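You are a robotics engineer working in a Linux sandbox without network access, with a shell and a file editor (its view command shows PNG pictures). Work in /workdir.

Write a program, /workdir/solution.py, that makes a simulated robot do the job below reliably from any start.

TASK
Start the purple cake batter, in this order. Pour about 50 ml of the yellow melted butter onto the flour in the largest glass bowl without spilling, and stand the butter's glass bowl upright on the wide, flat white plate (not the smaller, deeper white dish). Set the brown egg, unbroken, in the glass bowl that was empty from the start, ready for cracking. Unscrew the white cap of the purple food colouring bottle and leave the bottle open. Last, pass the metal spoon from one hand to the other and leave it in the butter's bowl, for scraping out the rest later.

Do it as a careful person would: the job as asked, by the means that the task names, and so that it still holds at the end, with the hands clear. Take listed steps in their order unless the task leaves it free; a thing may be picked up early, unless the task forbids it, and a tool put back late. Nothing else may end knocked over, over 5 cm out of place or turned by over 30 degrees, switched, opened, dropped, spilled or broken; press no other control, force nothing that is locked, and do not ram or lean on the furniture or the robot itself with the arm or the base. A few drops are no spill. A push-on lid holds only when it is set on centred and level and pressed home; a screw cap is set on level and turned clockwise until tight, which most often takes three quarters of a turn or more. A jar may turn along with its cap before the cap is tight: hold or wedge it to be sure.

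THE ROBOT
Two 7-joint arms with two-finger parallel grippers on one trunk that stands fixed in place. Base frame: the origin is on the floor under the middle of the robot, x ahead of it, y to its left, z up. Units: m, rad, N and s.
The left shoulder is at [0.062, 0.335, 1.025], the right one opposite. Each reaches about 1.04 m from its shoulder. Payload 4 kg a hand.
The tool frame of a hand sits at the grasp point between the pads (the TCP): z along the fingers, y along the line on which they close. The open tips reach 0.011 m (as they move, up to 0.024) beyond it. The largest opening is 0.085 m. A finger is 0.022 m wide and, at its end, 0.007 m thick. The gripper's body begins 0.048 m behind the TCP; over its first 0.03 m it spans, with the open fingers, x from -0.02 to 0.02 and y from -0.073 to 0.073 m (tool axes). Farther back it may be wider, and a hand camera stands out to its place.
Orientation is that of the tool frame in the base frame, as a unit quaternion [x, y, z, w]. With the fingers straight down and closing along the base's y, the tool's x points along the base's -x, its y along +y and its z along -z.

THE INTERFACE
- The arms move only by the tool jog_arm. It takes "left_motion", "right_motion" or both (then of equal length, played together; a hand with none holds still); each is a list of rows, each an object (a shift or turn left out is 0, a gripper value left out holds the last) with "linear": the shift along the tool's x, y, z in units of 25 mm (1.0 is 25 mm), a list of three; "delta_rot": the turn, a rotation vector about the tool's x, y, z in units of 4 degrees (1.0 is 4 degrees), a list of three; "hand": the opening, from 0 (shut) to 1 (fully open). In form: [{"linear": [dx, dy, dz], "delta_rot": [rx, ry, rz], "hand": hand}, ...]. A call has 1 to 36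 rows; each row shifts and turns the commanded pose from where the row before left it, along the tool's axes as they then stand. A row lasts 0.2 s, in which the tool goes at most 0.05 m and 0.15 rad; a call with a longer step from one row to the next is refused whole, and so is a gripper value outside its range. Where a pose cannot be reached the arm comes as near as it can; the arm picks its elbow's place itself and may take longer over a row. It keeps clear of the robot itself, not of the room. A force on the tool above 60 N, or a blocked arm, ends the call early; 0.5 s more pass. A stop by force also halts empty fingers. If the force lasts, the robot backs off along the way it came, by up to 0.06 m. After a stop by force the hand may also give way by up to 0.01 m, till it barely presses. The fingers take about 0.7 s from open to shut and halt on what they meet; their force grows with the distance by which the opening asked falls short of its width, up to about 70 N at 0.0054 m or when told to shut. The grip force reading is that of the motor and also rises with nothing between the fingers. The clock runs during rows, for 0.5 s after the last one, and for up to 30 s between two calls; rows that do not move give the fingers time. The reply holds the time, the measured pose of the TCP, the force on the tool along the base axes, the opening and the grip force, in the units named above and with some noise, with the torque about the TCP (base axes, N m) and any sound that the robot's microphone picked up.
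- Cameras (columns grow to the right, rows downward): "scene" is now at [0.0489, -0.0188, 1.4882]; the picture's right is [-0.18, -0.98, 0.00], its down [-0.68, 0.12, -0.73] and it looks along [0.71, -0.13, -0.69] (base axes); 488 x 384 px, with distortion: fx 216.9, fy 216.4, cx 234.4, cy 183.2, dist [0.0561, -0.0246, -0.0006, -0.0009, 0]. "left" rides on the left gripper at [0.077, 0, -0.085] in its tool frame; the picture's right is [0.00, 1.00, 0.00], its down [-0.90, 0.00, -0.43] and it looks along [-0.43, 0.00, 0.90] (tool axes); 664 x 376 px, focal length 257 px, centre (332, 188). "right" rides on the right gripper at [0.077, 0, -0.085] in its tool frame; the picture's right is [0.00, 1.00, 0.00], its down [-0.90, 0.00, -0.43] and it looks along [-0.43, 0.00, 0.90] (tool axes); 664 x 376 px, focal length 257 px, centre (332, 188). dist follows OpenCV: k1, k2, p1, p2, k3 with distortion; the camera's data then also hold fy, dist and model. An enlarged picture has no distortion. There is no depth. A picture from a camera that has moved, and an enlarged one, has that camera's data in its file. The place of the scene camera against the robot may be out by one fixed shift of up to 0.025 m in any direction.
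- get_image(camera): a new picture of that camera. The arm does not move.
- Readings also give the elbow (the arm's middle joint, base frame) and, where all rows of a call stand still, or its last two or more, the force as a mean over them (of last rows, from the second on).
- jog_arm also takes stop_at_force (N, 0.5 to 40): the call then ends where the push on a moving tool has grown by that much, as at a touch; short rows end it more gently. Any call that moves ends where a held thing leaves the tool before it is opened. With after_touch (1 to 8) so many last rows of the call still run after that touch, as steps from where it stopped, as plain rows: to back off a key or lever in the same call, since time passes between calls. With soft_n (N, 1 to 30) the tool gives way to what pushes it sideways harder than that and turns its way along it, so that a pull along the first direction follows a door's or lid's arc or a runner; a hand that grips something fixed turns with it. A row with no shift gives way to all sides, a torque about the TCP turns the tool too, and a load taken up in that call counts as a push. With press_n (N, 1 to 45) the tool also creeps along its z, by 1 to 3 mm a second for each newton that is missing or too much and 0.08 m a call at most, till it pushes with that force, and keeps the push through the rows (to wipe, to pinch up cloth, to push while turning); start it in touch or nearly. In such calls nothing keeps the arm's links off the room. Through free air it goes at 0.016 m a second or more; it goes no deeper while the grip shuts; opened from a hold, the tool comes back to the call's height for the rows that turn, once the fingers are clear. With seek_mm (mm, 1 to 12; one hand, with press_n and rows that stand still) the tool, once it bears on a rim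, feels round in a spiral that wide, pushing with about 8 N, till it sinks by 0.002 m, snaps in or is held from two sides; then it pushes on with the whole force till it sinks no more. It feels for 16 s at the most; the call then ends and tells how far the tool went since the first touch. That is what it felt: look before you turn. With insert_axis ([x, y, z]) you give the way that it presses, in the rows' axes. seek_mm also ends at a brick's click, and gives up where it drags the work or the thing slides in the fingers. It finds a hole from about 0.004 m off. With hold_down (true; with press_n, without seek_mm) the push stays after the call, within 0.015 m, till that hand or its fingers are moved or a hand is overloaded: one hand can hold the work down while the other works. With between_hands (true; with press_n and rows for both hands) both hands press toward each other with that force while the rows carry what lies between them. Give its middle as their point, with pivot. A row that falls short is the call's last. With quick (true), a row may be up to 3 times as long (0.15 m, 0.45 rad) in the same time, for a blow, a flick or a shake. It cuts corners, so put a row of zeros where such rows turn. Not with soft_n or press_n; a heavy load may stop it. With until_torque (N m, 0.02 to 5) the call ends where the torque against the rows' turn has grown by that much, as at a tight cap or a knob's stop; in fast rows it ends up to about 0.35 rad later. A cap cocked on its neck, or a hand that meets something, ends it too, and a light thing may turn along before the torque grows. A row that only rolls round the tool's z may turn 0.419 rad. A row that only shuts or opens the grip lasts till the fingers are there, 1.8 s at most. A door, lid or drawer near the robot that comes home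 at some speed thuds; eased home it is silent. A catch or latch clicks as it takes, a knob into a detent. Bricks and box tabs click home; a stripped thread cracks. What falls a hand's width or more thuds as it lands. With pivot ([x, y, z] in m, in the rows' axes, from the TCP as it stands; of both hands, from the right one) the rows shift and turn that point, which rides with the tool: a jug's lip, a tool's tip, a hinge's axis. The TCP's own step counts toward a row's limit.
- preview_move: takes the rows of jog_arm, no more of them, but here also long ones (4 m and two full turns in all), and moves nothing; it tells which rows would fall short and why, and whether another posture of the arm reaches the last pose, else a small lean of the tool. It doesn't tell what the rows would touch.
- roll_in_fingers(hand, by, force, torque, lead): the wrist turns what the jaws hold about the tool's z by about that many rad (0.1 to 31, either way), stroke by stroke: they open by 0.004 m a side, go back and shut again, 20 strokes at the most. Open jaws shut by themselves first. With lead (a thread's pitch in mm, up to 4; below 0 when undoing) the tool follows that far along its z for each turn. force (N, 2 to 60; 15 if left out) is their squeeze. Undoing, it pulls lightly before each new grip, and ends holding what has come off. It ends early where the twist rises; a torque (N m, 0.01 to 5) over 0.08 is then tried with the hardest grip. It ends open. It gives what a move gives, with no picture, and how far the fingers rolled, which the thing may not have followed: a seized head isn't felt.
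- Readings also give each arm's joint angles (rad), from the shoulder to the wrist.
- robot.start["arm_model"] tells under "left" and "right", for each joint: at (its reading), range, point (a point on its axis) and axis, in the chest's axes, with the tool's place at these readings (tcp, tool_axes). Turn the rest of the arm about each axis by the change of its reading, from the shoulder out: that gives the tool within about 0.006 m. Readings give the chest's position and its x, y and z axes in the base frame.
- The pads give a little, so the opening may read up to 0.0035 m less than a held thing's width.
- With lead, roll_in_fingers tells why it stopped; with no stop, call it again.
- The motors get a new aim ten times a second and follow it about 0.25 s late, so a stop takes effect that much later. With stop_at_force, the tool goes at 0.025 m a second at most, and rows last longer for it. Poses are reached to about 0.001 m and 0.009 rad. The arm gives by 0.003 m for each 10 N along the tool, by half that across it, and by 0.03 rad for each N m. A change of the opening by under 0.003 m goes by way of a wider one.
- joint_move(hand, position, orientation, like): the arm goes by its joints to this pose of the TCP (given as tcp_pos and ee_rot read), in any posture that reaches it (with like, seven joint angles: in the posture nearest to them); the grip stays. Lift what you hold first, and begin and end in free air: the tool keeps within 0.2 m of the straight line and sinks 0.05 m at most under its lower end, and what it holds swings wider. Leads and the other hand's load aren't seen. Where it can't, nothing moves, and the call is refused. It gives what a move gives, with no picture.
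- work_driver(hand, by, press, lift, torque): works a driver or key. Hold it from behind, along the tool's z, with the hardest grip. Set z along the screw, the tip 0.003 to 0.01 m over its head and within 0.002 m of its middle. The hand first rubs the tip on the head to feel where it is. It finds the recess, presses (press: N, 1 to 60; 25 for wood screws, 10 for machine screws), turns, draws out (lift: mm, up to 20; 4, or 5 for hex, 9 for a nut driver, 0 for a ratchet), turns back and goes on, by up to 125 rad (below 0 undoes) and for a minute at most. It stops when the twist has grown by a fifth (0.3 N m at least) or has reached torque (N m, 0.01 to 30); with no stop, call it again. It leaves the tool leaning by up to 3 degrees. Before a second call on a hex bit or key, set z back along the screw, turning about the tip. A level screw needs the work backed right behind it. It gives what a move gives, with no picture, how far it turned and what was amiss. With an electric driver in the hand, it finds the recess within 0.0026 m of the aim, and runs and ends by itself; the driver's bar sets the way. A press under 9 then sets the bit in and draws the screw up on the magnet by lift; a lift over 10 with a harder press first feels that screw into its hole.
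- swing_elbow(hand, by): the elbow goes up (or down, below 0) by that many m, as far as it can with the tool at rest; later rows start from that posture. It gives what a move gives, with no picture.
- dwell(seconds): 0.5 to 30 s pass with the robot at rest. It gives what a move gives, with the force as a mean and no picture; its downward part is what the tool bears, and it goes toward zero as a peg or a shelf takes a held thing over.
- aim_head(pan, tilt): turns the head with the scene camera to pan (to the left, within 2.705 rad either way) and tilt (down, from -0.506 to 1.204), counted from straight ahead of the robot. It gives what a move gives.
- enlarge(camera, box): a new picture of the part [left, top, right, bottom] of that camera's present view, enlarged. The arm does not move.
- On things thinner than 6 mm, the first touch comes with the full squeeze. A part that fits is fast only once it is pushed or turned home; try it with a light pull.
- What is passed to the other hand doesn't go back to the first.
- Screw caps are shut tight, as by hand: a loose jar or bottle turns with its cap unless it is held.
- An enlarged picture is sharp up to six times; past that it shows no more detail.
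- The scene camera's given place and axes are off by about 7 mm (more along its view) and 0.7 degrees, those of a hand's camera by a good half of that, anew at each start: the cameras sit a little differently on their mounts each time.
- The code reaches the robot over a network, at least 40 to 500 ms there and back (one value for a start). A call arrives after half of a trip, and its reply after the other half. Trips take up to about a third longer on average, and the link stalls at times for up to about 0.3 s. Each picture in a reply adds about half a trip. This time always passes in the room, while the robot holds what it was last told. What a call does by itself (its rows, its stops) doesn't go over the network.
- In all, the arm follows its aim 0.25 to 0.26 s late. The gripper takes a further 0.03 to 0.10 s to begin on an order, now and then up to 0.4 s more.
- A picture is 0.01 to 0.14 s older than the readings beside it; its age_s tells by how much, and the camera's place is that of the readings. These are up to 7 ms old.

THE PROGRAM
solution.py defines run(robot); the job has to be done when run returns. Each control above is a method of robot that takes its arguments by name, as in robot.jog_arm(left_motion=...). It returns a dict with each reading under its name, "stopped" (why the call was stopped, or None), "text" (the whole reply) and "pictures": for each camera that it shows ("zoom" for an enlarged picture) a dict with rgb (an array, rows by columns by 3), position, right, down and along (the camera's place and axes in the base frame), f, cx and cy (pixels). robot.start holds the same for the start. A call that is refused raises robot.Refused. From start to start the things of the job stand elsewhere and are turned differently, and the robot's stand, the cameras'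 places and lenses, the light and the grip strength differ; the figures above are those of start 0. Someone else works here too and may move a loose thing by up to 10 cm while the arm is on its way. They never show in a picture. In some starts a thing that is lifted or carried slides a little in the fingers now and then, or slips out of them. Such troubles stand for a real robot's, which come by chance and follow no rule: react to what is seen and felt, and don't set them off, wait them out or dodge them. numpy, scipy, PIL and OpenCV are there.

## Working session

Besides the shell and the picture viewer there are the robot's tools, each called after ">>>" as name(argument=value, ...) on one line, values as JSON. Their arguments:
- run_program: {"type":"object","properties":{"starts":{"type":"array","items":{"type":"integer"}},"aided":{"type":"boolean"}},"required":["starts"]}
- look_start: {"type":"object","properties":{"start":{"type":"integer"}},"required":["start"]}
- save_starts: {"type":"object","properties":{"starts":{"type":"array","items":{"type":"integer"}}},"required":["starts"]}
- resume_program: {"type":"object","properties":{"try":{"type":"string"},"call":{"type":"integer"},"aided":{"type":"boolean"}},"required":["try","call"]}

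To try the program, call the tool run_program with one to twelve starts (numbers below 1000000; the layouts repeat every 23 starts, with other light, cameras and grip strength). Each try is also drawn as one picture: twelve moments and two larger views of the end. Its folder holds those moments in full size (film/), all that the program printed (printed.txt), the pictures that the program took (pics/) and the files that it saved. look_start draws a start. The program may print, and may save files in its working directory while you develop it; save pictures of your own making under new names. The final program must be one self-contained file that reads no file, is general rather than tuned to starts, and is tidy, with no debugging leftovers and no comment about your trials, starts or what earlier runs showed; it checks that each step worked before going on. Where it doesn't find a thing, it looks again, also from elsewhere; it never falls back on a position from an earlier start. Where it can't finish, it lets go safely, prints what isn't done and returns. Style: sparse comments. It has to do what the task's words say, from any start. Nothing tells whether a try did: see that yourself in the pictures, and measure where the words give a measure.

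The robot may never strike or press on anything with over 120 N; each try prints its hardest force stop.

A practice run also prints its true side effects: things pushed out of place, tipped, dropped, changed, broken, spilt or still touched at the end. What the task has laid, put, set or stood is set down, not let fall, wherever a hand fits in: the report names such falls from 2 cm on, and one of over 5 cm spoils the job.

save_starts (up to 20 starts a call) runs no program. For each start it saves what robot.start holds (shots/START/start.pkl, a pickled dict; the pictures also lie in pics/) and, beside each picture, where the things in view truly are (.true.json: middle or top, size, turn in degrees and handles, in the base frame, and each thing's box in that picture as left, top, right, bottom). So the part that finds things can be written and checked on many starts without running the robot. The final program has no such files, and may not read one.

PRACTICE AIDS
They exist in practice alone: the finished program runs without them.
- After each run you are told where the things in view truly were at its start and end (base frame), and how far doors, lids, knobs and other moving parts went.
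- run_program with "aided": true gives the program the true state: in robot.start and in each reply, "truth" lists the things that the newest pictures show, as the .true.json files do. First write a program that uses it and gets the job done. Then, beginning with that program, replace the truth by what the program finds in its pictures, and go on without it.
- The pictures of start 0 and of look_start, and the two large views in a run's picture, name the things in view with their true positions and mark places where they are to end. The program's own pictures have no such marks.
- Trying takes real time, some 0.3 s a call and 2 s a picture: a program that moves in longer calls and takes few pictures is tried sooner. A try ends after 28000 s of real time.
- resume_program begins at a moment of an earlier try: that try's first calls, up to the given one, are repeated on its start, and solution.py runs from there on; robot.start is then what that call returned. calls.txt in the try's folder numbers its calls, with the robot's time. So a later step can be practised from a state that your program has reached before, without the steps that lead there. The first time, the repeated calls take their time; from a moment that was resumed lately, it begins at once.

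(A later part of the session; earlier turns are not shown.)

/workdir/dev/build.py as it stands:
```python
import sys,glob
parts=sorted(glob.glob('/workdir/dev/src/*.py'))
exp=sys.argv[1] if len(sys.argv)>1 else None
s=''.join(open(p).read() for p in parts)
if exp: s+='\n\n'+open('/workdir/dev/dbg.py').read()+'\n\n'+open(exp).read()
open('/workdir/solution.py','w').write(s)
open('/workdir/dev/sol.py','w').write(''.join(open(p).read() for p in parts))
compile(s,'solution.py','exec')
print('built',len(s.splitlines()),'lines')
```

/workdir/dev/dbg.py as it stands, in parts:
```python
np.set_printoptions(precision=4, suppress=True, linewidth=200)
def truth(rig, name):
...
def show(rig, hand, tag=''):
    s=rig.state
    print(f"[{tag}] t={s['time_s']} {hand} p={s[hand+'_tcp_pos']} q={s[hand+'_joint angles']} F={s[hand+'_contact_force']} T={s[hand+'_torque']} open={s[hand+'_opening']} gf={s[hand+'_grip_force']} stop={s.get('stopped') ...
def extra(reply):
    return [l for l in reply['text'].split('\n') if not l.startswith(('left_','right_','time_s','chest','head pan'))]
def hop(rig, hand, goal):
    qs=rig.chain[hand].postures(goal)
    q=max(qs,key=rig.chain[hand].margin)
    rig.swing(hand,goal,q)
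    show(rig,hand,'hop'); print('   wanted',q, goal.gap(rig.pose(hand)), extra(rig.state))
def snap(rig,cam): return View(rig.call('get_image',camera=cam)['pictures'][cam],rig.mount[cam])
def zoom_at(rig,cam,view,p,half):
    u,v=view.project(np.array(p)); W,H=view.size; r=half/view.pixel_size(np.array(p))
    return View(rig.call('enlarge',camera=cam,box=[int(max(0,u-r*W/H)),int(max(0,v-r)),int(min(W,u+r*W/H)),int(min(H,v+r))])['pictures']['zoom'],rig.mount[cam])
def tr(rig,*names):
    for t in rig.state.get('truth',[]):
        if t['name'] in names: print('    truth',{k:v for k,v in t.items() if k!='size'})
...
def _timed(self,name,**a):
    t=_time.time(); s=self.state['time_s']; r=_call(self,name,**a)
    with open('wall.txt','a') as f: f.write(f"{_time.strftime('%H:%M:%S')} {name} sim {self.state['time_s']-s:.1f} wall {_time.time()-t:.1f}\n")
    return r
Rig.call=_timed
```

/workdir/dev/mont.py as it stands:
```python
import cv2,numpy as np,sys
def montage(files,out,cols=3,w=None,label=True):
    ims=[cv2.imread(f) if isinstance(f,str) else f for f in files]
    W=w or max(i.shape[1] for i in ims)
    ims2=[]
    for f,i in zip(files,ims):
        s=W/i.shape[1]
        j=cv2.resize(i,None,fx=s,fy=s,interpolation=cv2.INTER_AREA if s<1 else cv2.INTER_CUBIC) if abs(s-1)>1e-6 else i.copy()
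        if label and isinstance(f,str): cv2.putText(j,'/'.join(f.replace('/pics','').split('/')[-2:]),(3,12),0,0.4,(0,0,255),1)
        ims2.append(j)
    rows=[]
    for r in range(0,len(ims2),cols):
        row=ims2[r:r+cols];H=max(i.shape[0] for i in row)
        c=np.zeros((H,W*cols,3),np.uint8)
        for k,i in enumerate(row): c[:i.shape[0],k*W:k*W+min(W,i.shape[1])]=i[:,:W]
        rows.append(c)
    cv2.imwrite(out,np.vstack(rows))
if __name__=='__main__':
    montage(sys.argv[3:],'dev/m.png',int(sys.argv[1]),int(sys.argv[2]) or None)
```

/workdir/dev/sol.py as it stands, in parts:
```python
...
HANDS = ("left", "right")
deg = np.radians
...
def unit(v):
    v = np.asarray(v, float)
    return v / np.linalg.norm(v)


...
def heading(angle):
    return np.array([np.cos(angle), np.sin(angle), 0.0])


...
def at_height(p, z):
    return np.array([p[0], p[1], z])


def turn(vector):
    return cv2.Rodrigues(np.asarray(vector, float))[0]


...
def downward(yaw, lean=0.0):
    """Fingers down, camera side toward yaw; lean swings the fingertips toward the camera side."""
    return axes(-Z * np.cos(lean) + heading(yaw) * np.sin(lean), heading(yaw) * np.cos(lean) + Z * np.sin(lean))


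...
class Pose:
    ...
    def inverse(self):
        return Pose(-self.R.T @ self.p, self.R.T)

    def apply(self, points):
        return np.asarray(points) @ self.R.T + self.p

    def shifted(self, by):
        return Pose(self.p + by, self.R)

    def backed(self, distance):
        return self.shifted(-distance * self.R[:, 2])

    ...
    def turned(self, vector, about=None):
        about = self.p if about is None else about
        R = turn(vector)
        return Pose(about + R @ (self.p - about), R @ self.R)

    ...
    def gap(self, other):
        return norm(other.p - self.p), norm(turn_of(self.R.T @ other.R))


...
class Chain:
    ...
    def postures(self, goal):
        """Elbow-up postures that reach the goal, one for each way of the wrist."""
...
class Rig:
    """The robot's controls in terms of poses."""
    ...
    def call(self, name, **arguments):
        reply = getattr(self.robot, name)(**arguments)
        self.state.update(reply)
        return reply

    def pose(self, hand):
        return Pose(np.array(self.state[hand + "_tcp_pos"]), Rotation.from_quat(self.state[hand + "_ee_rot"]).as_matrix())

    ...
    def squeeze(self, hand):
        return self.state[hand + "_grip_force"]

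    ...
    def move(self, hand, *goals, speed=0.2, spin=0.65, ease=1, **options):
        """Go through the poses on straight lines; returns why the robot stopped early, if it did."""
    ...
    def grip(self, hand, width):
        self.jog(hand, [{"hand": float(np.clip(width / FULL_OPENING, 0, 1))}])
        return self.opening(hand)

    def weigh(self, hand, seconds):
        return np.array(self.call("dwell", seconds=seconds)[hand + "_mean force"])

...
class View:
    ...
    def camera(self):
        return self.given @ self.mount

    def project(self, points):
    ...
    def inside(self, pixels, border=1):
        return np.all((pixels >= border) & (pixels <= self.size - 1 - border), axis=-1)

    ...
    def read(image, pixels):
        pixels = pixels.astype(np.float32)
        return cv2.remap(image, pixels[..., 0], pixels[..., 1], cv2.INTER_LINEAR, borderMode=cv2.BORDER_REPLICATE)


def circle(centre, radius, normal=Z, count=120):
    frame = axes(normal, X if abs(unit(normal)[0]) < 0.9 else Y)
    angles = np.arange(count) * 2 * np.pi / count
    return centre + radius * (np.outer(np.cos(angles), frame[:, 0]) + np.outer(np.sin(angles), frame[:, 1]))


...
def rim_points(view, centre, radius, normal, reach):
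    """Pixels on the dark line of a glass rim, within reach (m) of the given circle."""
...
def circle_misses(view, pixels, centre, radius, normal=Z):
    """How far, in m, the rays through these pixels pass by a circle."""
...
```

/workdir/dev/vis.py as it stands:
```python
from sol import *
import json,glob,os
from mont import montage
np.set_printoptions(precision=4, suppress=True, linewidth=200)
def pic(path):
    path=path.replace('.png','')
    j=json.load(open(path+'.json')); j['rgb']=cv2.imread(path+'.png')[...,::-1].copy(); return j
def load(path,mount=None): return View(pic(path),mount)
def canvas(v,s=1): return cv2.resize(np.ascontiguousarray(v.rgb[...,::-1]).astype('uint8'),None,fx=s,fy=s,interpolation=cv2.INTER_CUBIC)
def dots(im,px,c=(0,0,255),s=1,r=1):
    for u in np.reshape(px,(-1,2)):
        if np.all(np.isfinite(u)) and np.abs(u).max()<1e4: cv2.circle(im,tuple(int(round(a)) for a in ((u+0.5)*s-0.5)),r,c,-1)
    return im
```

View /workdir/dev/m.png

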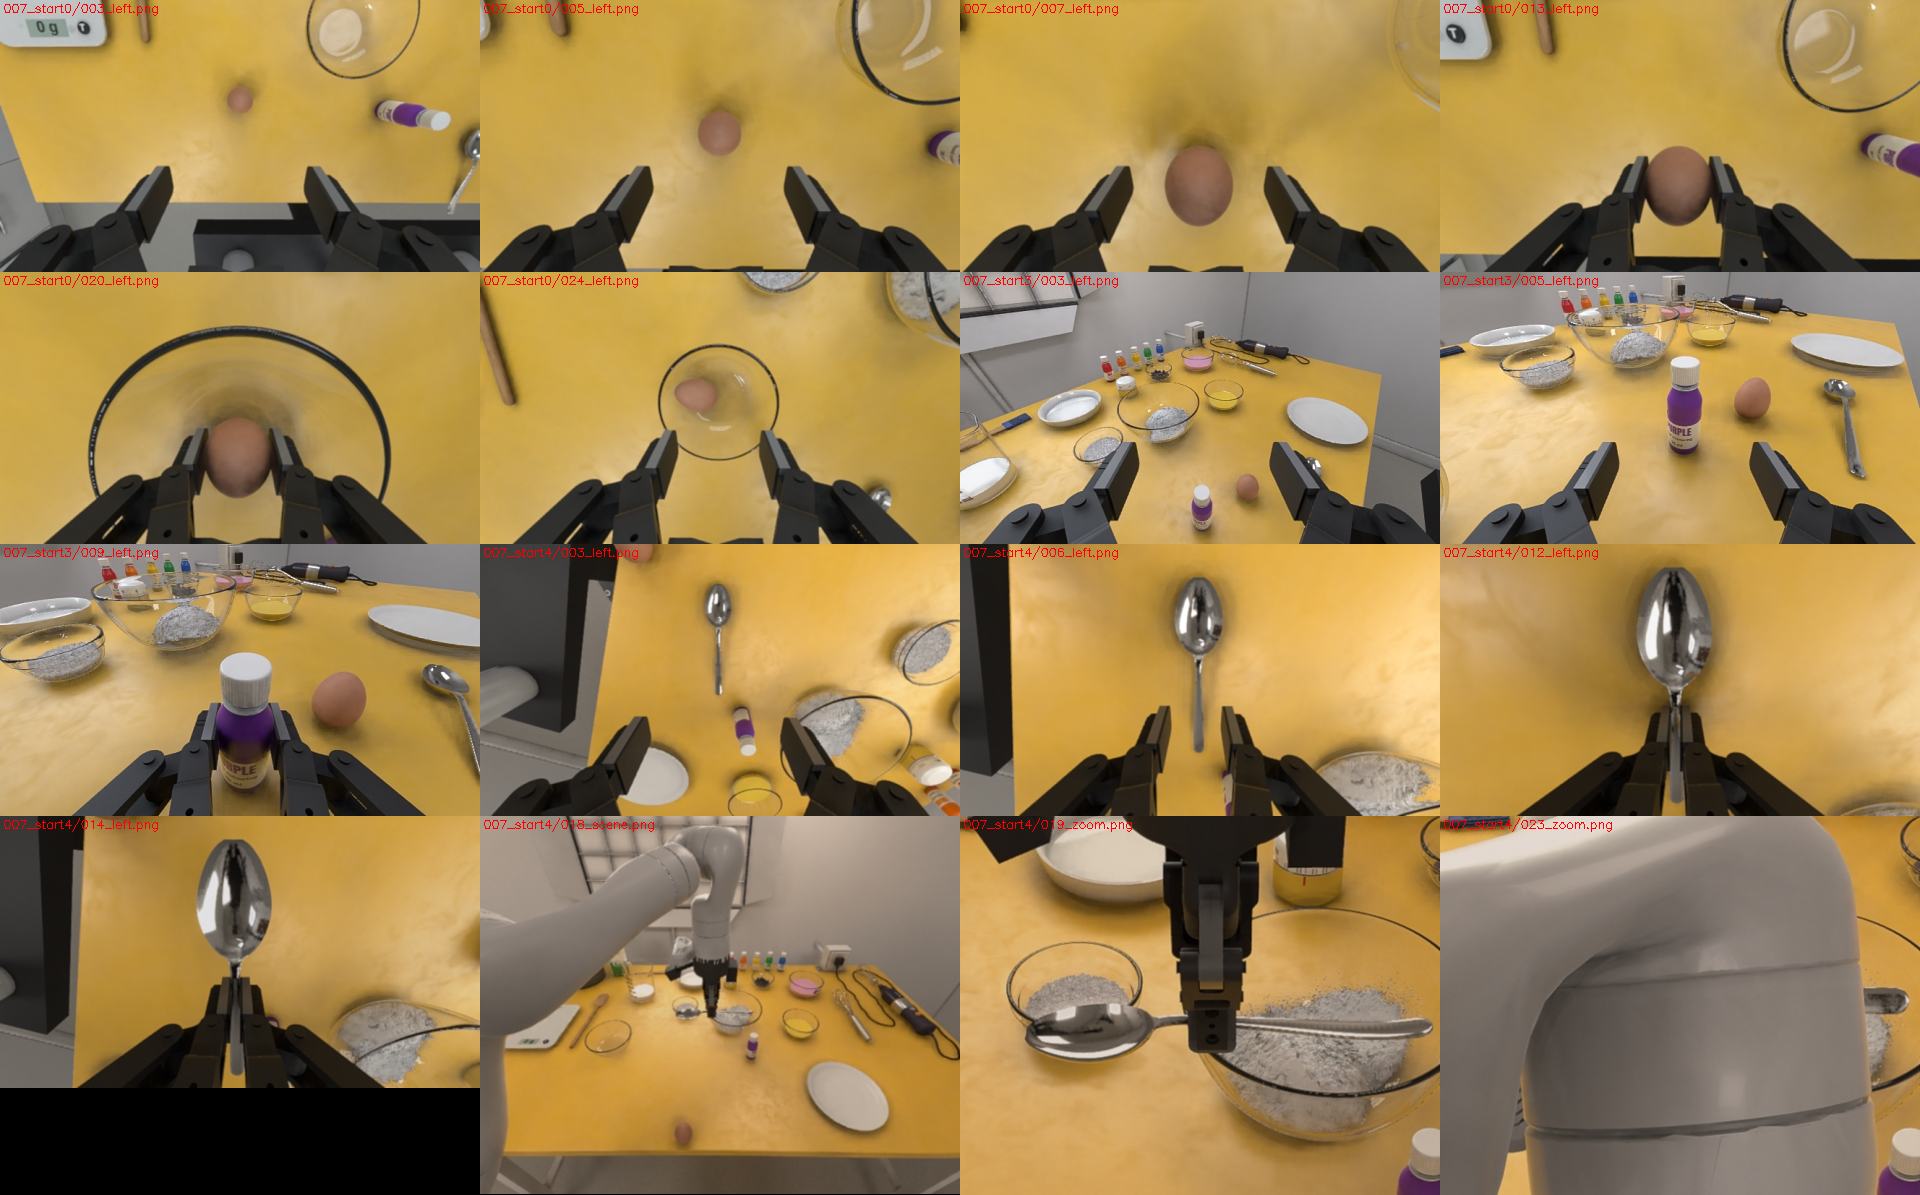

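```bash
cd /workdir; python3 - <<'E'
s=open('dev/dbg.py').read()
s=s.replace("np.set_printoptions","""import builtins as _b, pickle as _pk, traceback as _tb
def print(*a):
    with open('log.txt','a') as f: _b.print(*a,file=f)
np.set_printoptions""",1)
s=s.replace("    return r\nRig.call","""    with open('calls.pkl','ab') as f: _pk.dump((name,a,{k:v for k,v in r.items() if k!='pictures'}),f)
    return r
Rig.call""")
s=s.replace("; print('   wanted',q, goal.gap(rig.pose(hand)), extra(rig.state))","")
s=s.replace("('left_','right_','time_s'","('left joints','right joints','left_','right_','time_s'")
open('dev/dbg.py','w').write(s)
E
cat > dev/e4.py <<'E'
def cap(rig,T):
    Bo=np.array(T['food colouring bottle']['centre']); hh,ch='right','left'
    hop(rig,ch,Pose(np.array([0.35,0.45,1.15]),downward(0,0.3)))
    yaw=deg(55)
    H=Pose(at_height(Bo,0.901),downward(yaw,deg(78))).backed(0.006)
    hop(rig,hh,H.backed(0.07).shifted(0.2*Z))
    rig.move(hh,H.backed(0.07)); show(rig,hh); snap(rig,hh)
    rig.move(hh,H,speed=0.06); rig.grip(hh,0); show(rig,hh,'hold'); snap(rig,hh); tr(rig,'food colouring bottle')
    C=Pose(at_height(Bo,0.957),downward(yaw-0.7))
    hop(rig,ch,C.backed(0.08)); rig.grip(ch,0.04)
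    rig.move(ch,C.backed(0.04)); snap(rig,ch)
    rig.move(ch,C,speed=0.05); show(rig,ch); snap(rig,ch); snap(rig,hh)
    for k in range(5):
        r=rig.call('roll_in_fingers',hand=ch,by=-2.8,force=40,lead=-3,torque=1.5); print(extra(r)); show(rig,ch); show(rig,hh); print(r[ch+'_ee_rot'])
        snap(rig,hh); tr(rig,'food colouring bottle','bottle cap')
        if rig.squeeze(ch)>5: break
    sv=snap(rig,'scene'); zoom_at(rig,'scene',sv,C.p,0.12)
    print(rig.move(ch,C.backed(0.05),speed=0.02,stop_at_force=6)); show(rig,ch); snap(rig,hh); snap(rig,ch); tr(rig,'food colouring bottle','bottle cap')
def survey(rig,T):
    for h,s in (('left',1),('right',-1)):
        hop(rig,h,Pose(np.array([0.38,s*0.28,1.2]),downward(0,0.3)))
    for h,s in (('left',1),('right',-1)):
        snap(rig,h)
        for p,yaw,lean in (([0.62,0.22,1.15],0,0.5),([0.58,0.27,1.10],1.3,0.15),([0.58,0.33,1.06],-1.3,0.3)):
            rig.move(h,Pose(np.array(p)*[1,s,1],downward(s*yaw,lean))); show(rig,h); v=snap(rig,h)
            if h=='right' and yaw==0: zoom_at(rig,h,v,T['glass butter bowl']['centre'],0.075)
        rig.move(h,Pose(np.array([0.3,s*0.55,1.2]),downward(s*0.3,0.3))); show(rig,h)
    rig.call('aim_head',pan=0,tilt=0.85); v=snap(rig,'scene')
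    for y in (0.3,0,-0.3): zoom_at(rig,'scene',v,[0.58,y,0.87],0.24)
def pour(rig,T):
    h='right'
    B=at_height(T['glass butter bowl']['centre'],0.9055); L=np.array(T['large glass mixing bowl']['centre'])
    yaw=0.1; er=heading(yaw-np.pi/2); s=deg(14)
    R=turn(heading(yaw)*s)@downward(yaw,deg(15))
    hop(rig,'left',Pose(np.array([0.45,0.4,1.2]),downward(0,0.4)))
    G=Pose(B+0.0595*er+0.002*Z,R)
    hop(rig,h,G.shifted(0.16*Z))
    rig.grip(h,0.035)
    rig.move(h,G.backed(0.06)); v=snap(rig,h)
    rig.move(h,G,speed=0.06); rig.grip(h,0)
    rig.move(h,G.shifted(0.12*Z),speed=0.1,ease=3); 
    lipT=G.inverse().apply(B-0.0595*heading(yaw)); 
    up=G.shifted(0.12*Z); lip=up.apply(lipT)
    target=at_height(L,1.015)-0.02*heading(yaw)
    level=up.shifted(target-lip); ax=-heading(yaw+np.pi/2)
    rig.move(h,level,speed=0.1,ease=3); show(rig,h,'over')
    hop(rig,'left',Pose(at_height(level.p,1.03)+np.array([-0.17,0.25,0]),downward(deg(-48),deg(100))))
    lv=snap(rig,'left')
    for a in (0,45,50,55,62):
        if a:
            rig.move(h,level.turned(ax*deg(30),target),spin=0.3)
            rig.move(h,level.turned(ax*deg(a),target).shifted(-0.03*Z),spin=0.15)
            rig.weigh(h,4); zoom_at(rig,'left',lv,target+0.03*X,0.08); tr(rig,'glass butter bowl')
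            rig.move(h,level.turned(ax*deg(30),target),level,spin=0.3)
        print(a,rig.weigh(h,12)); v=snap(rig,h); c=level.apply(G.inverse().apply(B))
        zoom_at(rig,h,v,c-0.02*Z,0.068); zoom_at(rig,'left',lv,c-0.025*Z,0.05)
def run(robot):
    rig=Rig(robot)
    T={t['name']:t for t in robot.start['truth']}
    x=T['egg']['centre'][0]
    {0.532:cap,0.507:pour}.get(x,survey)(rig,T)
E
python3 dev/build.py dev/e4.py; cd dev; python3 - <<'E'
from sol import *
import pickle
class Rb: pass
r=Rb(); r.start=pickle.load(open('../shots/6/start.pkl','rb')); rig=Rig(r)
print(rig.chain['left'].postures(Pose(np.array([0.74-0.17,-0.06+0.25,1.03]),downward(deg(-48),deg(100)))))
H=Pose(np.array([0.566,0.116,0.901]),downward(deg(55),deg(78)))
print(rig.chain['right'].postures(H),rig.chain['right'].postures(H.backed(0.07).shifted(0.2*Z)))
E
```

```text
built 461 lines
[array([-0.2737855 ,  0.88747439,  0.00674867,  2.28009238,  1.11969838,
       -1.76138043,  0.02144226])]
[array([ 0.55229661,  0.93095068,  0.02338712,  2.05410898, -2.69783881,
        1.22701268,  3.05433   ]), array([ 0.53563899,  0.93088873,  0.00220707,  2.05251552,  0.44525388,
       -1.21860474, -0.07126207])] [array([ 4.50414903e-01,  3.11726394e-01,  1.96614958e-03,  2.15544946e+00,
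       -2.41312004e+00,  8.02671022e-01,  2.70211528e+00]), array([ 4.49070905e-01,  3.11441197e-01,  1.92265128e-03,  2.15387047e+00,
        7.31245883e-01, -8.01767095e-01, -4.42110081e-01])]
```

>>> run_program(starts=[3,6,1,2,5,8,10], aided=true)

```text
start 3: the program ran to its end; ended at 71 s after 23 calls; force stops 0; side effects: dye purple is still touched; dye purple/cap is still touched; picture: runs/008_start3/film.png
truly, at the start (base frame, m): glass butter bowl middle [0.74, -0.199, 0.878], turned 48.0 degrees; large glass mixing bowl middle [0.8, 0.001, 0.895], turned -90.0 degrees; side plate middle [0.468, -0.31, 0.86], turned -10.0 degrees; egg middle [0.532, 0.022, 0.878], turned 106.0 degrees; spare glass bowl middle [0.668, 0.344, 0.88], turned 57.0 degrees; food colouring bottle middle [0.566, 0.116, 0.898], turned -168.0 degrees; spoon middle [0.434, -0.051, 0.859], turned -77.0 degrees; bottle cap middle [0.566, 0.116, 0.941], turned -168.0 degrees
truly, at the end (base frame, m): glass butter bowl middle [0.74, -0.199, 0.878], turned 48.0 degrees; large glass mixing bowl middle [0.8, 0.001, 0.895], turned -90.0 degrees; side plate middle [0.468, -0.31, 0.86], turned -10.0 degrees; egg middle [0.554, 0.055, 0.87], turned 164.0 degrees; spare glass bowl middle [0.668, 0.344, 0.88], turned 57.0 degrees; food colouring bottle middle [0.566, 0.116, 0.9], turned -168.0 degrees; spoon middle [0.434, -0.051, 0.859], turned -77.0 degrees; bottle cap middle [0.567, 0.116, 0.993], turned -47.0 degrees; glass sugar bowl middle [0.836, 0.153, 0.872], turned -90.0 degrees

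start 6: the program crashed; ended at 28 s after 10 calls; force stops 0; side effects: butter bowl is still touched; picture: runs/008_start6/film.png
truly, at the start (base frame, m): glass butter bowl middle [0.668, -0.196, 0.878], turned 179.0 degrees; large glass mixing bowl middle [0.713, -0.002, 0.895], turned -97.0 degrees; side plate middle [0.432, -0.416, 0.86], turned 25.0 degrees; egg middle [0.507, 0.127, 0.878], turned 137.0 degrees; spare glass bowl middle [0.571, 0.384, 0.88], turned -171.0 degrees; food colouring bottle middle [0.476, -0.007, 0.898], turned 129.0 degrees; spoon middle [0.402, 0.008, 0.859], turned 98.0 degrees; bottle cap middle [0.476, -0.007, 0.941], turned 129.0 degrees
truly, at the end (base frame, m): glass butter bowl middle [0.754, 0.001, 0.986], turned 175.0 degrees; large glass mixing bowl middle [0.713, -0.002, 0.895], turned -97.0 degrees; side plate middle [0.432, -0.416, 0.86], turned 25.0 degrees; egg middle [0.507, 0.127, 0.878], turned 137.0 degrees; spare glass bowl middle [0.571, 0.384, 0.88], turned -171.0 degrees; food colouring bottle middle [0.476, -0.007, 0.898], turned 129.0 degrees; spoon middle [0.402, 0.008, 0.859], turned 98.0 degrees; kitchen timer dial middle [0.975, 0.015, 0.898], turned to 0.0 degrees (shut 0.0, open 355.0); kitchen timer middle [0.975, 0.015, 0.867], turned -100.0 degrees; glass berry bowl middle [0.985, -0.135, 0.872], turned -90.0 degrees; bottle cap middle [0.476, -0.007, 0.941], turned 129.0 degrees; glass sugar bowl middle [0.786, 0.203, 0.872], turned -90.0 degrees; glass yoghurt bowl middle [0.935, -0.31, 0.882], turned -55.0 degrees; bottle cap middle [1.115, 0.005, 0.941], turned -98.0 degrees; bottle cap middle [1.121, -0.059, 0.941], turned -89.0 degrees; egg dish middle [1.015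, 0.18, 0.867], turned -90.0 degrees
truly, parts that move: fast button slides from 0 (shut) to 3 (open) mm: -0 at the start, -0 to -0 on the way, -0 at the end; kitchen timer dial turns from 0 (shut) to 355 (open) degrees: 0 at the start, 0 to 0 on the way, 0 at the end
Traceback (most recent call last):
  File "solution.py", line 461, in run
    {0.532:cap,0.507:pour}.get(x,survey)(rig,T)
    ~~~~~~~~~~~~~~~~~~~~~~~~~~~~~~~~~~~~^^^^^^^
  File "solution.py", line 447, in pour
    hop(rig,'left',Pose(at_height(level.p,1.03)+np.array([-0.17,0.25,0]),downward(deg(-48),deg(100))))
    ~~~^^^^^^^^^^^^^^^^^^^^^^^^^^^^^^^^^^^^^^^^^^^^^^^^^^^^^^^^^^^^^^^^^^^^^^^^^^^^^^^^^^^^^^^^^^^^^^^
  File "solution.py", line 382, in hop
    rig.swing(hand,goal,q)
    ~~~~~~~~~^^^^^^^^^^^^^
  File "solution.py", line 262, in swing
    self.call("joint_move", hand=hand, position=goal.p.tolist(),
    ~~~~~~~~~^^^^^^^^^^^^^^^^^^^^^^^^^^^^^^^^^^^^^^^^^^^^^^^^^^^
  File "solution.py", line 394, in _timed
    t=_time.time(); s=self.state['time_s']; r=_call(self,name,**a)
                                              ~~~~~^^^^^^^^^^^^^^^
  File "solution.py", line 220, in call
    reply = getattr(self.robot, name)(**arguments)
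Refused: it found no way there; nothing moved

start 1: the program ran to its end; ended at 53 s after 24 calls; force stops 0; side effects: none; picture: runs/008_start1/film.png
truly, at the start (base frame, m): glass butter bowl middle [0.733, -0.361, 0.878], turned 156.0 degrees; large glass mixing bowl middle [0.8, 0.001, 0.895], turned -90.0 degrees; side plate middle [0.499, -0.426, 0.86], turned -15.0 degrees; egg middle [0.551, 0.297, 0.878], turned -4.0 degrees; spare glass bowl middle [0.745, 0.395, 0.88], turned -94.0 degrees; food colouring bottle middle [0.649, 0.06, 0.898], turned -39.0 degrees; spoon middle [0.419, -0.093, 0.859], turned -3.0 degrees; bottle cap middle [0.649, 0.06, 0.941], turned -39.0 degrees
truly, at the end (base frame, m): glass butter bowl middle [0.733, -0.361, 0.878], turned 156.0 degrees; large glass mixing bowl middle [0.8, 0.001, 0.895], turned -90.0 degrees; side plate middle [0.499, -0.426, 0.86], turned -15.0 degrees; egg middle [0.551, 0.297, 0.878], turned -4.0 degrees; spare glass bowl middle [0.745, 0.395, 0.88], turned -94.0 degrees; food colouring bottle middle [0.649, 0.06, 0.898], turned -39.0 degrees; spoon middle [0.419, -0.093, 0.859], turned -3.0 degrees
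truly, parts that move: kitchen scale tare button slides from 0 (shut) to 2 (open) mm: -0 at the start, -0 to -0 on the way, -0 at the end

start 2: the program ran to its end; ended at 48 s after 24 calls; force stops 0; side effects: none; picture: runs/008_start2/film.png
truly, at the start (base frame, m): glass butter bowl middle [0.771, -0.227, 0.878], turned -49.0 degrees; large glass mixing bowl middle [0.83, -0.027, 0.895], turned -1.0 degrees; side plate middle [0.497, -0.279, 0.86], turned 5.0 degrees; egg middle [0.452, 0.02, 0.878], turned -113.0 degrees; spare glass bowl middle [0.665, 0.305, 0.88], turned 38.0 degrees; food colouring bottle middle [0.62, -0.079, 0.898], turned 10.0 degrees; spoon middle [0.475, 0.197, 0.859], turned -132.0 degrees; bottle cap middle [0.62, -0.079, 0.941], turned 10.0 degrees
truly, at the end (base frame, m): glass butter bowl middle [0.771, -0.227, 0.878], turned -49.0 degrees; large glass mixing bowl middle [0.83, -0.027, 0.895], turned -1.0 degrees; side plate middle [0.497, -0.279, 0.86], turned 5.0 degrees; egg middle [0.452, 0.02, 0.878], turned -113.0 degrees; spare glass bowl middle [0.665, 0.305, 0.88], turned 38.0 degrees; food colouring bottle middle [0.62, -0.079, 0.898], turned 10.0 degrees; spoon middle [0.475, 0.197, 0.859], turned -132.0 degrees
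truly, parts that move: kitchen scale tare button slides from 0 (shut) to 2 (open) mm: -0 at the start, -0 to -0 on the way, -0 at the end

start 5: the program ran to its end; ended at 49 s after 24 calls; force stops 0; side effects: none; picture: runs/008_start5/film.png
truly, at the start (base frame, m): glass butter bowl middle [0.79, -0.253, 0.878], turned 100.0 degrees; large glass mixing bowl middle [0.794, 0.022, 0.895], turned -9.0 degrees; side plate middle [0.461, -0.428, 0.86], turned 44.0 degrees; egg middle [0.426, 0.432, 0.878], turned -131.0 degrees; spare glass bowl middle [0.613, 0.425, 0.88], turned 145.0 degrees; food colouring bottle middle [0.663, -0.237, 0.898], turned -70.0 degrees; spoon middle [0.57, -0.027, 0.859], turned -124.0 degrees; bottle cap middle [0.663, -0.237, 0.941], turned -70.0 degrees
truly, at the end (base frame, m): glass butter bowl middle [0.79, -0.253, 0.878], turned 100.0 degrees; large glass mixing bowl middle [0.794, 0.022, 0.895], turned -9.0 degrees; side plate middle [0.461, -0.428, 0.86], turned 44.0 degrees; egg middle [0.426, 0.432, 0.878], turned -131.0 degrees; spare glass bowl middle [0.613, 0.425, 0.88], turned 145.0 degrees; food colouring bottle middle [0.663, -0.237, 0.898], turned -70.0 degrees; spoon middle [0.57, -0.027, 0.859], turned -124.0 degrees
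truly, parts that move: kitchen scale tare button slides from 0 (shut) to 2 (open) mm: -0 at the start, -0 to -0 on the way, -0 at the end

start 8: the program ran to its end; ended at 52 s after 24 calls; force stops 0; side effects: none; picture: runs/008_start8/film.png
truly, at the start (base frame, m): glass butter bowl middle [0.684, -0.199, 0.878], turned 108.0 degrees; large glass mixing bowl middle [0.744, 0.021, 0.895], turned 78.0 degrees; side plate middle [0.416, -0.362, 0.86], turned 155.0 degrees; egg middle [0.405, 0.467, 0.878], turned 16.0 degrees; spare glass bowl middle [0.604, 0.32, 0.88], turned -68.0 degrees; food colouring bottle middle [0.39, -0.03, 0.898], turned 23.0 degrees; spoon middle [0.408, 0.133, 0.859], turned 87.0 degrees; bottle cap middle [0.39, -0.03, 0.941], turned 23.0 degrees
truly, at the end (base frame, m): glass butter bowl middle [0.684, -0.199, 0.878], turned 108.0 degrees; large glass mixing bowl middle [0.744, 0.021, 0.895], turned 78.0 degrees; side plate middle [0.416, -0.362, 0.86], turned 155.0 degrees; egg middle [0.405, 0.467, 0.878], turned 16.0 degrees; spare glass bowl middle [0.604, 0.32, 0.88], turned -68.0 degrees; food colouring bottle middle [0.39, -0.03, 0.898], turned 23.0 degrees; spoon middle [0.408, 0.133, 0.859], turned 87.0 degrees

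start 10: the program ran to its end; ended at 51 s after 24 calls; force stops 0; side effects: none; picture: runs/008_start10/film.png
truly, at the start (base frame, m): glass butter bowl middle [0.774, -0.332, 0.878], turned 90.0 degrees; large glass mixing bowl middle [0.809, -0.143, 0.895], turned 91.0 degrees; side plate middle [0.453, -0.474, 0.86], turned 14.0 degrees; egg middle [0.473, 0.269, 0.878], turned -67.0 degrees; spare glass bowl middle [0.681, 0.363, 0.88], turned -29.0 degrees; food colouring bottle middle [0.656, -0.212, 0.898], turned -144.0 degrees; spoon middle [0.546, 0.013, 0.859], turned 150.0 degrees; bottle cap middle [0.656, -0.212, 0.941], turned -144.0 degrees
truly, at the end (base frame, m): glass butter bowl middle [0.774, -0.332, 0.878], turned 90.0 degrees; large glass mixing bowl middle [0.809, -0.143, 0.895], turned 91.0 degrees; side plate middle [0.453, -0.474, 0.86], turned 14.0 degrees; egg middle [0.473, 0.269, 0.878], turned -67.0 degrees; spare glass bowl middle [0.681, 0.363, 0.88], turned -29.0 degrees; food colouring bottle middle [0.656, -0.212, 0.898], turned -144.0 degrees; spoon middle [0.546, 0.013, 0.859], turned 150.0 degrees
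truly, parts that move: kitchen scale tare button slides from 0 (shut) to 2 (open) mm: -0 at the start, -0 to -0 on the way, -0 at the end
```

```bash
cd /workdir; cat runs/008_start3/log.txt runs/008_start6/log.txt | cut -c1-330; for R in runs/008*; do echo $R $(head -1 $R/wall.txt | cut -c1-8) $(tail -1 $R/wall.txt | cut -c1-8) $(awk '{n[$2]++;s[$2]+=$4;w[$2]+=$6} END{for(k in n) print k,n[k],s[k],w[k]}' $R/wall.txt); done
```

```text
[hop] t=6.4 left p=[0.3497, 0.4503, 1.1496] q=[-0.503, -0.199, 0.035, 1.742, -0.148, 1.34, 0.555] F=[0.4, -0.1, 0.2] T=[0.02, -0.01, 0.0] open=0.0854 gf=0.1 stop=None
[hop] t=14.4 right p=[0.5237, 0.0553, 1.1174] q=[0.408, 0.298, -0.04, 2.166, 0.731, -0.792, -0.428] F=[0.5, -0.3, -1.4] T=[0.01, -0.04, 0.05] open=0.0854 gf=0.1 stop=None
[] t=16.5 right p=[0.5224, 0.0563, 0.9159] q=[0.452, 0.876, 0.01, 2.276, 0.513, -1.377, -0.002] F=[0.5, -0.1, -0.2] T=[0.07, -0.02, 0.01] open=0.0854 gf=0.0 stop=None
[hold] t=20.7 right p=[0.5631, 0.1109, 0.9029] q=[0.518, 0.927, -0.003, 2.066, 0.464, -1.23, -0.066] F=[-0.1, 0.7, -0.3] T=[-0.02, -0.02, 0.0] open=0.0319 gf=57.5 stop=None
    truth {'name': 'food colouring bottle', 'centre': [0.566, 0.116, 0.898], 'yaw': -168.0, 'tilt': 0, 'foot_top_z': [0.85, 0.946]}
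[hop] t=25.6 left p=[0.566, 0.1159, 1.0371] q=[0.396, 0.593, 0.0, 1.063, 0.0, 1.482, -0.658] F=[-0.3, -0.3, -0.7] T=[0.01, 0.02, 0.02] open=0.0854 gf=0.1 stop=None
[] t=30.3 left p=[0.5656, 0.1172, 0.9568] q=[0.391, 0.637, -0.003, 1.246, -0.003, 1.26, -0.653] F=[-0.6, 0.0, 0.1] T=[0.0, -0.03, -0.02] open=0.0401 gf=0.0 stop=None
['fingers rolled: -2.793', 'strokes: 3']
[] t=54.9 left p=[0.5662, 0.1161, 0.9593] q=[0.487, 0.63, 0.171, 1.255, -0.113, 1.258, -1.274] F=[1.0, 0.0, -0.8] T=[0.0, 0.0, 0.0] open=0.0353 gf=0.1 stop=None
[] t=54.9 right p=[0.5631, 0.1114, 0.9053] q=[0.518, 0.922, -0.005, 2.068, 0.464, -1.225, -0.068] F=[0.2, -0.5, -0.5] T=[-0.01, 0.01, -0.02] open=0.0319 gf=57.7 stop=None
[0.887, 0.462, -0.001, 0.004]
    truth {'name': 'food colouring bottle', 'centre': [0.566, 0.116, 0.9], 'yaw': -168.0, 'tilt': 0, 'foot_top_z': [0.852, 0.948]}
    truth {'name': 'bottle cap', 'centre': [0.566, 0.116, 0.946], 'yaw': -8.0, 'tilt': 0, 'foot_top_z': [0.938, 0.954]}
['fingers rolled: -1.92', 'strokes: 2', 'stopped: it has come off its thread and is still held']
[] t=63.7 left p=[0.5665, 0.1164, 0.965] q=[0.726, 0.674, 0.634, 1.257, -0.401, 1.326, -2.985] F=[-0.3, 0.1, -0.2] T=[-0.04, -0.01, 0.02] open=0.0235 gf=58.0 stop=it has come off its thread and is still held
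[] t=63.7 right p=[0.5631, 0.1114, 0.9054] q=[0.518, 0.922, -0.005, 2.068, 0.464, -1.225, -0.068] F=[0.5, 0.3, -0.8] T=[0.0, 0.01, -0.03] open=0.0319 gf=57.6 stop=it has come off its thread and is still held
[0.131, 0.991, -0.005, 0.002]
    truth {'name': 'food colouring bottle', 'centre': [0.566, 0.116, 0.9], 'yaw': -168.0, 'tilt': 0, 'foot_top_z': [0.852, 0.948]}
    truth {'name': 'bottle cap', 'centre': [0.566, 0.116, 0.951], 'yaw': 102.0, 'tilt': 1, 'foot_top_z': [0.943, 0.96]}
None
[] t=70.0 left p=[0.567, 0.1162, 1.0074] q=[0.415, 0.609, 0.035, 1.131, -0.019, 1.403, -0.649] F=[0.2, -0.2, -0.5] T=[0.0, -0.01, 0.01] open=0.0235 gf=57.5 stop=None
    truth {'name': 'food colouring bottle', 'centre': [0.566, 0.116, 0.9], 'yaw': -168.0, 'tilt': 0, 'foot_top_z': [0.852, 0.948]}
    truth {'name': 'bottle cap', 'centre': [0.567, 0.116, 0.993], 'yaw': -47.0, 'tilt': 1, 'foot_top_z': [0.985, 1.002]}
[hop] t=7.4 left p=[0.4501, 0.3998, 1.1999] q=[-0.223, -0.079, 0.028, 1.518, -0.093, 1.316, 0.257] F=[-0.5, 0.3, 0.4] T=[0.03, 0.0, -0.01] open=0.0856 gf=0.0 stop=None
[hop] t=15.3 right p=[0.6735, -0.2552, 1.0677] q=[-0.017, 0.571, -0.016, 1.065, -0.262, 1.272, 0.122] F=[-0.6, 0.3, -1.5] T=[0.02, 0.0, -0.01] open=0.0852 gf=0.1 stop=None
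[over] t=27.7 right p=[0.7567, -0.0568, 1.016] q=[0.304, 0.944, 0.023, 0.517, -0.201, 1.374, -0.213] F=[0.6, 0.3, -2.2] T=[-0.17, -0.02, -0.02] open=0.0041 gf=54.1 stop=None
runs/008_start1 19:59:57 20:00:55 get_image 9 0 11.3 jog_arm 8 32.8 31.9 joint_move 2 17 21.1 aim_head 1 1.3 0.9 enlarge 4 0 3.5
runs/008_start10 20:01:02 20:01:51 get_image 9 0 9.1 jog_arm 8 30.9 27.3 joint_move 2 17.5 13.8 aim_head 1 1.3 1.5 enlarge 4 0 3.3
runs/008_start2 20:01:03 20:01:47 get_image 9 0 7.6 jog_arm 8 29.1 25.5 joint_move 2 17 14.6 aim_head 1 1.2 1 enlarge 4 0 2.6
runs/008_start3 20:00:04 20:02:08 get_image 10 0 15.1 jog_arm 7 17.3 30 joint_move 3 19.3 26.9 roll_in_fingers 2 33.4 59.2 enlarge 1 0 1.4
runs/008_start5 20:00:57 20:01:40 get_image 9 0 8.5 jog_arm 8 29.1 23.4 joint_move 2 17.6 14.3 aim_head 1 1.1 1 enlarge 4 0 2.8
runs/008_start6 19:59:58 20:00:34 get_image 1 0 1.5 jog_arm 6 12.4 23.9 joint_move 2 15.3 19.3
runs/008_start8 20:00:06 20:01:00 get_image 9 0 11.5 jog_arm 8 32.9 29.2 joint_move 2 16 18.9 aim_head 1 1.3 1 enlarge 4 0 3.4
```

```bash
cd /workdir; python3 dev/mont.py 4 490 $(ls runs/008_start5/pics/*.png | tail -n +4 | grep -v scene) $(ls runs/008_start3/pics/*.png | tail -n 7 | sed -n '1p;4p;6p;7p')
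```

```text
(no output)
```

View /workdir/dev/m.png

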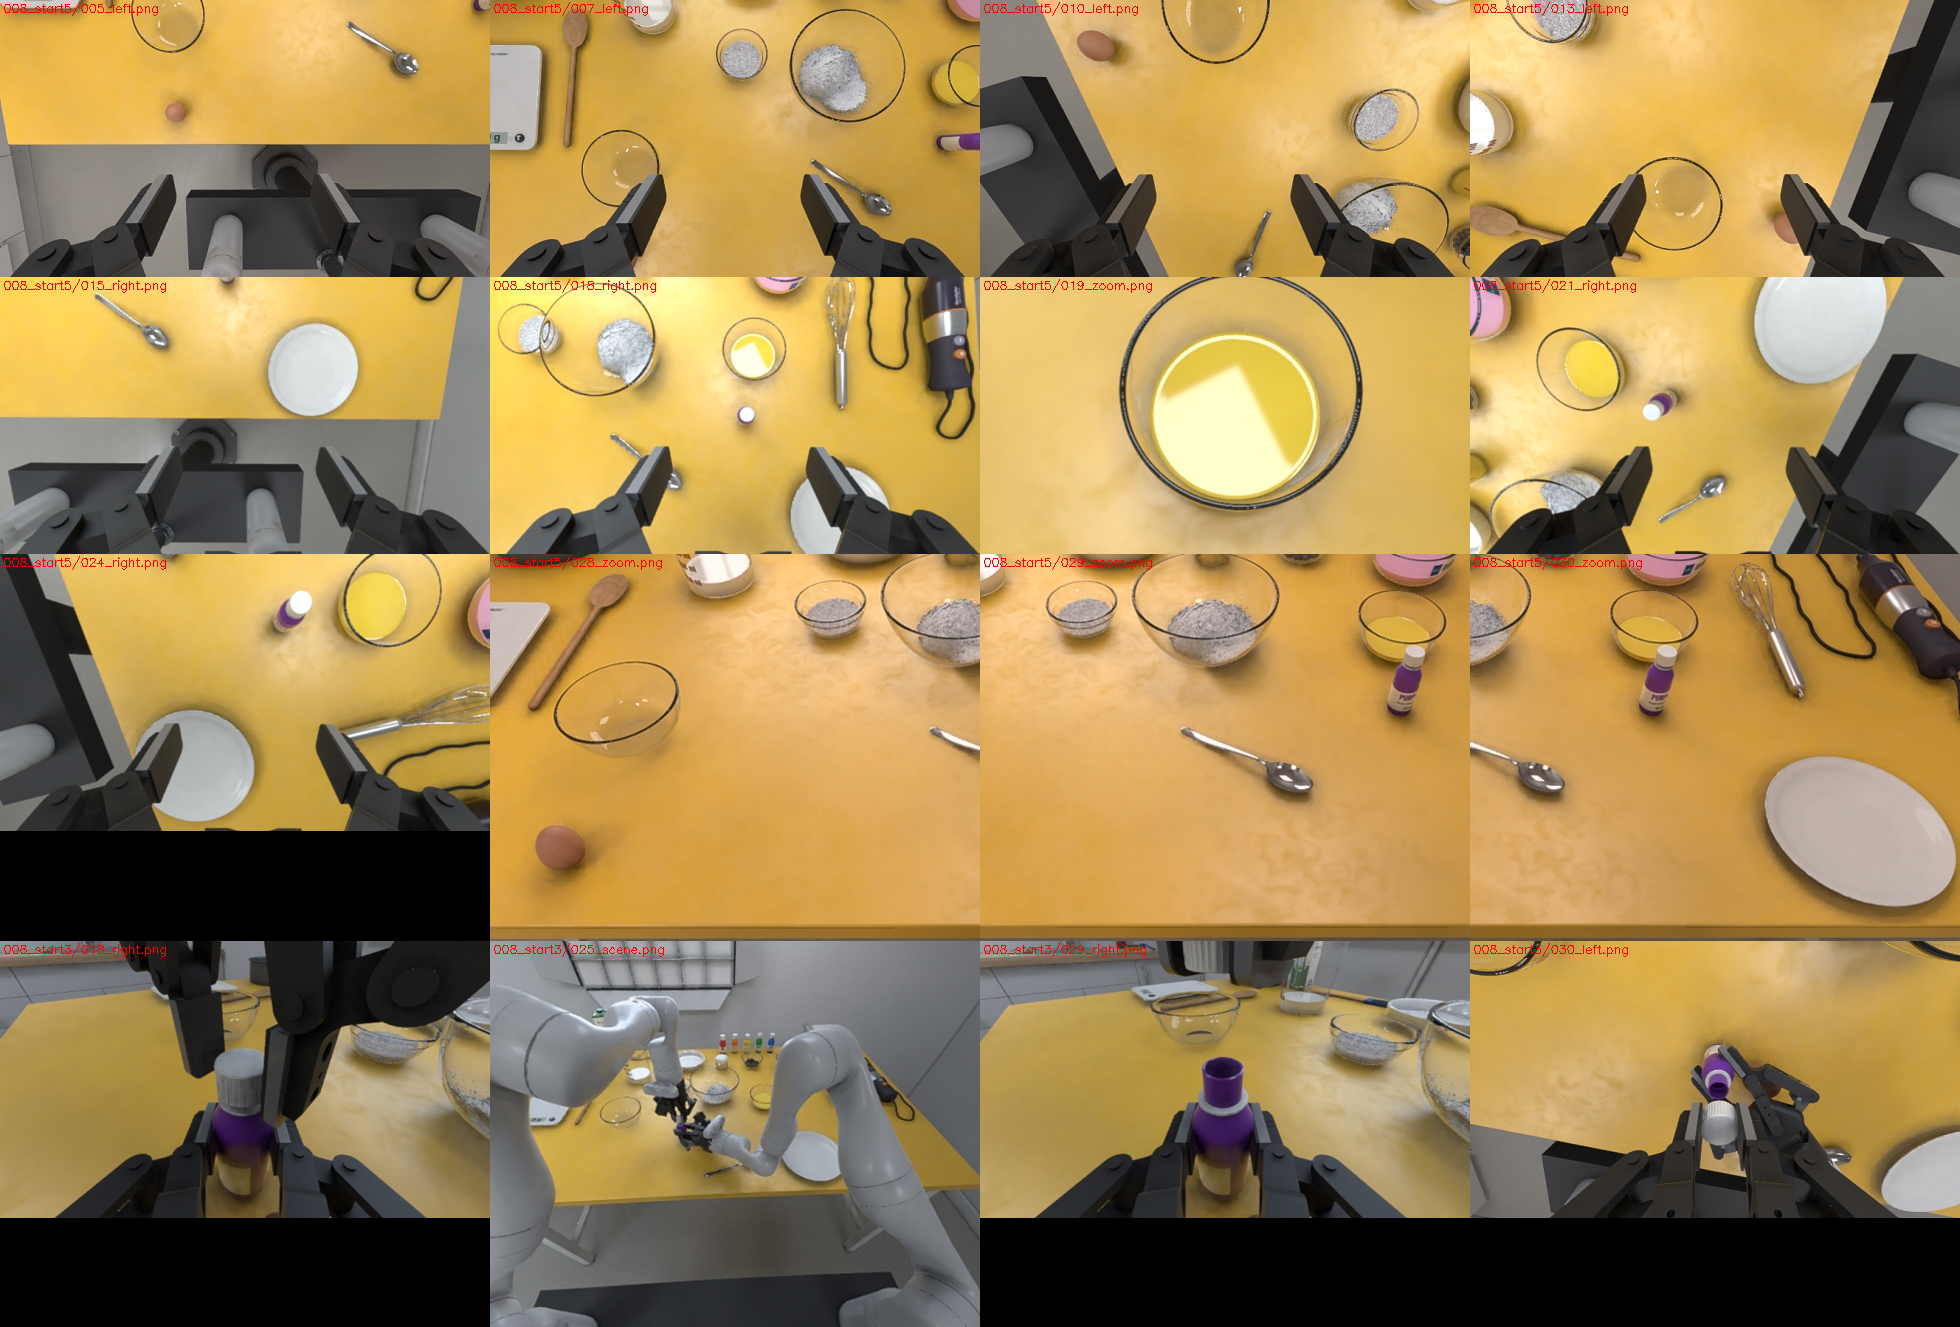

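```bash
cd /workdir/dev; cat > t4.py <<'E'
# rim radii and heights, spoon/bottle/egg shape: bundle over survey runs with the true xy
from vis import *
import pickle
def truth0(run):
    T={}
    f=open(run+'/calls.pkl','rb')
    while True:
        try: n,a,r=pickle.load(f)
        except EOFError: break
        for t in r.get('truth',[]): T.setdefault(t['name'],t)
    return T
if __name__=='__main__':
  names=['glass butter bowl','spare glass bowl','large glass mixing bowl']
  R0=np.array([0.0595,0.0685,0.099]);H0=np.array([0.9055,0.9095,0.9395])
  obs=[];mounts={}
  for s in (1,2,5,8,10):
    run=f'../runs/008_start{s}';T=truth0(run)
    for f in sorted(glob.glob(run+'/pics/*.png'))[3:]:
        cam=f.split('_')[-1][:-4]
        if cam not in HANDS: continue
        v=load(f)
        for k,n in enumerate(names):
            c0=at_height(T[n]['centre'],H0[k]);c=c0.copy()
            if v.inside(v.project(circle(c,R0[k]))).mean()<0.7: continue
            for reach in (0.015,0.006,0.003):
                px=rim_points(v,c,R0[k],Z,reach)
                if len(px)<20: break
                q=least_squares(lambda x:circle_misses(v,px,x,R0[k]),c,loss='cauchy',f_scale=reach/8); c=q.x
            else:
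                good=np.abs(q.fun)<0.001
                if good.sum()>70: obs.append((v,px[good],k,c0,mounts.setdefault((s,cam),len(mounts))))
  def res(x):
    out=[]
    for v,px,k,c0,m in obs:
        v.mount=Pose(x[6+6*m:9+6*m],turn(x[9+6*m:12+6*m]))
        out.append(circle_misses(v,px,at_height(c0,x[3+k]),x[k]))
    return np.concatenate(out+[x[6:]*0.05])
  q=least_squares(res,np.concatenate([R0,H0,np.zeros(6*len(mounts))]),loss='soft_l1',f_scale=0.0005)
  print(len(obs),q.x[:6],np.median(np.abs(q.fun)))
  for k,m in mounts.items(): print(k,q.x[6+6*m:12+6*m])
  ims=[]
  def top(f,c,yaw,ext,z,s=4000):
    v=load(f); a,b=np.meshgrid(np.arange(-ext[0],ext[0],1/s),np.arange(-ext[1],ext[1],1/s))
    P=at_height(c,z)+a[...,None]*heading(yaw)+b[...,None]*heading(yaw-np.pi/2)
    o=np.ascontiguousarray(v.read(v.rgb,v.project(P))[...,::-1]).astype('uint8')
    for g in range(-12,13):
        x=int((g/100+ext[0])*s);y=int((g/100+ext[1])*s)
        cv2.line(o,(x,0),(x,999),(0,160,0),1);cv2.line(o,(0,y),(1999,y),(0,160,0),1);cv2.putText(o,str(g),(x+1,10),0,0.4,(0,0,255))
    return o
  a=top('../runs/007_start4/pics/006_left',[0.479,-0.022],deg(112),(0.11,0.03),0.863)
  def side(f,c,ext,s=4000):
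    v=load(f); d=unit(at_height(np.array(c)-v.camera.p,0)); 
    a,b=np.meshgrid(np.arange(-ext,ext,1/s),np.arange(0.11,-0.01,-1/s))
    o=np.ascontiguousarray(v.read(v.rgb,v.project(np.array(c)+a[...,None]*np.cross(d,Z)+b[...,None]*Z))[...,::-1]).astype('uint8')
    for g in range(-12,13):
        x=int((g/100+ext)*s);y=int((0.11-g/100)*s)
        cv2.line(o,(x,0),(x,999),(0,160,0),1);cv2.line(o,(0,y),(1999,y),(0,160,0),1);cv2.putText(o,str(g),(1,y),0,0.4,(0,0,255))
    return o
  b=np.hstack([side('../runs/007_start3/pics/005_left',[0.566,0.116,0.85],0.03),side('../runs/007_start3/pics/005_left',[0.532,0.022,0.85],0.03),side('../runs/006_start0/pics/019_zoom',[0.717,-0.384,0.988],0.07)])
  montage([a,b],'m.png',1,1040)
E
python3 t4.py
```

```text
37 [0.0595 0.0683 0.0986 0.906  0.9101 0.9391] 0.00027670239841790737
(1, 'left') [ 0.0006  0.0037 -0.0006  0.0028 -0.0008  0.0068]
(1, 'right') [-0.0012 -0.0013  0.0113 -0.0073  0.0011  0.0049]
(2, 'left') [-0.0011  0.0012  0.003  -0.007  -0.0033 -0.0046]
(2, 'right') [ 0.0002  0.0015 -0.0026  0.0063 -0.0022 -0.0076]
(5, 'left') [-0.0003  0.0004  0.0019  0.0051  0.0048  0.001 ]
(5, 'right') [-0.0038  0.0004  0.0008 -0.0087  0.002  -0.0047]
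(8, 'left') [-0.0013 -0.0036 -0.0087 -0.0176  0.006  -0.0055]
(8, 'right') [-0.0032  0.001  -0.0026 -0.0053  0.0162  0.0004]
(10, 'left') [ 0.0023  0.0034 -0.0031  0.0044 -0.0067 -0.0008]
(10, 'right') [-0.0041 -0.0015  0.0026  0.0079  0.0051 -0.0033]
```

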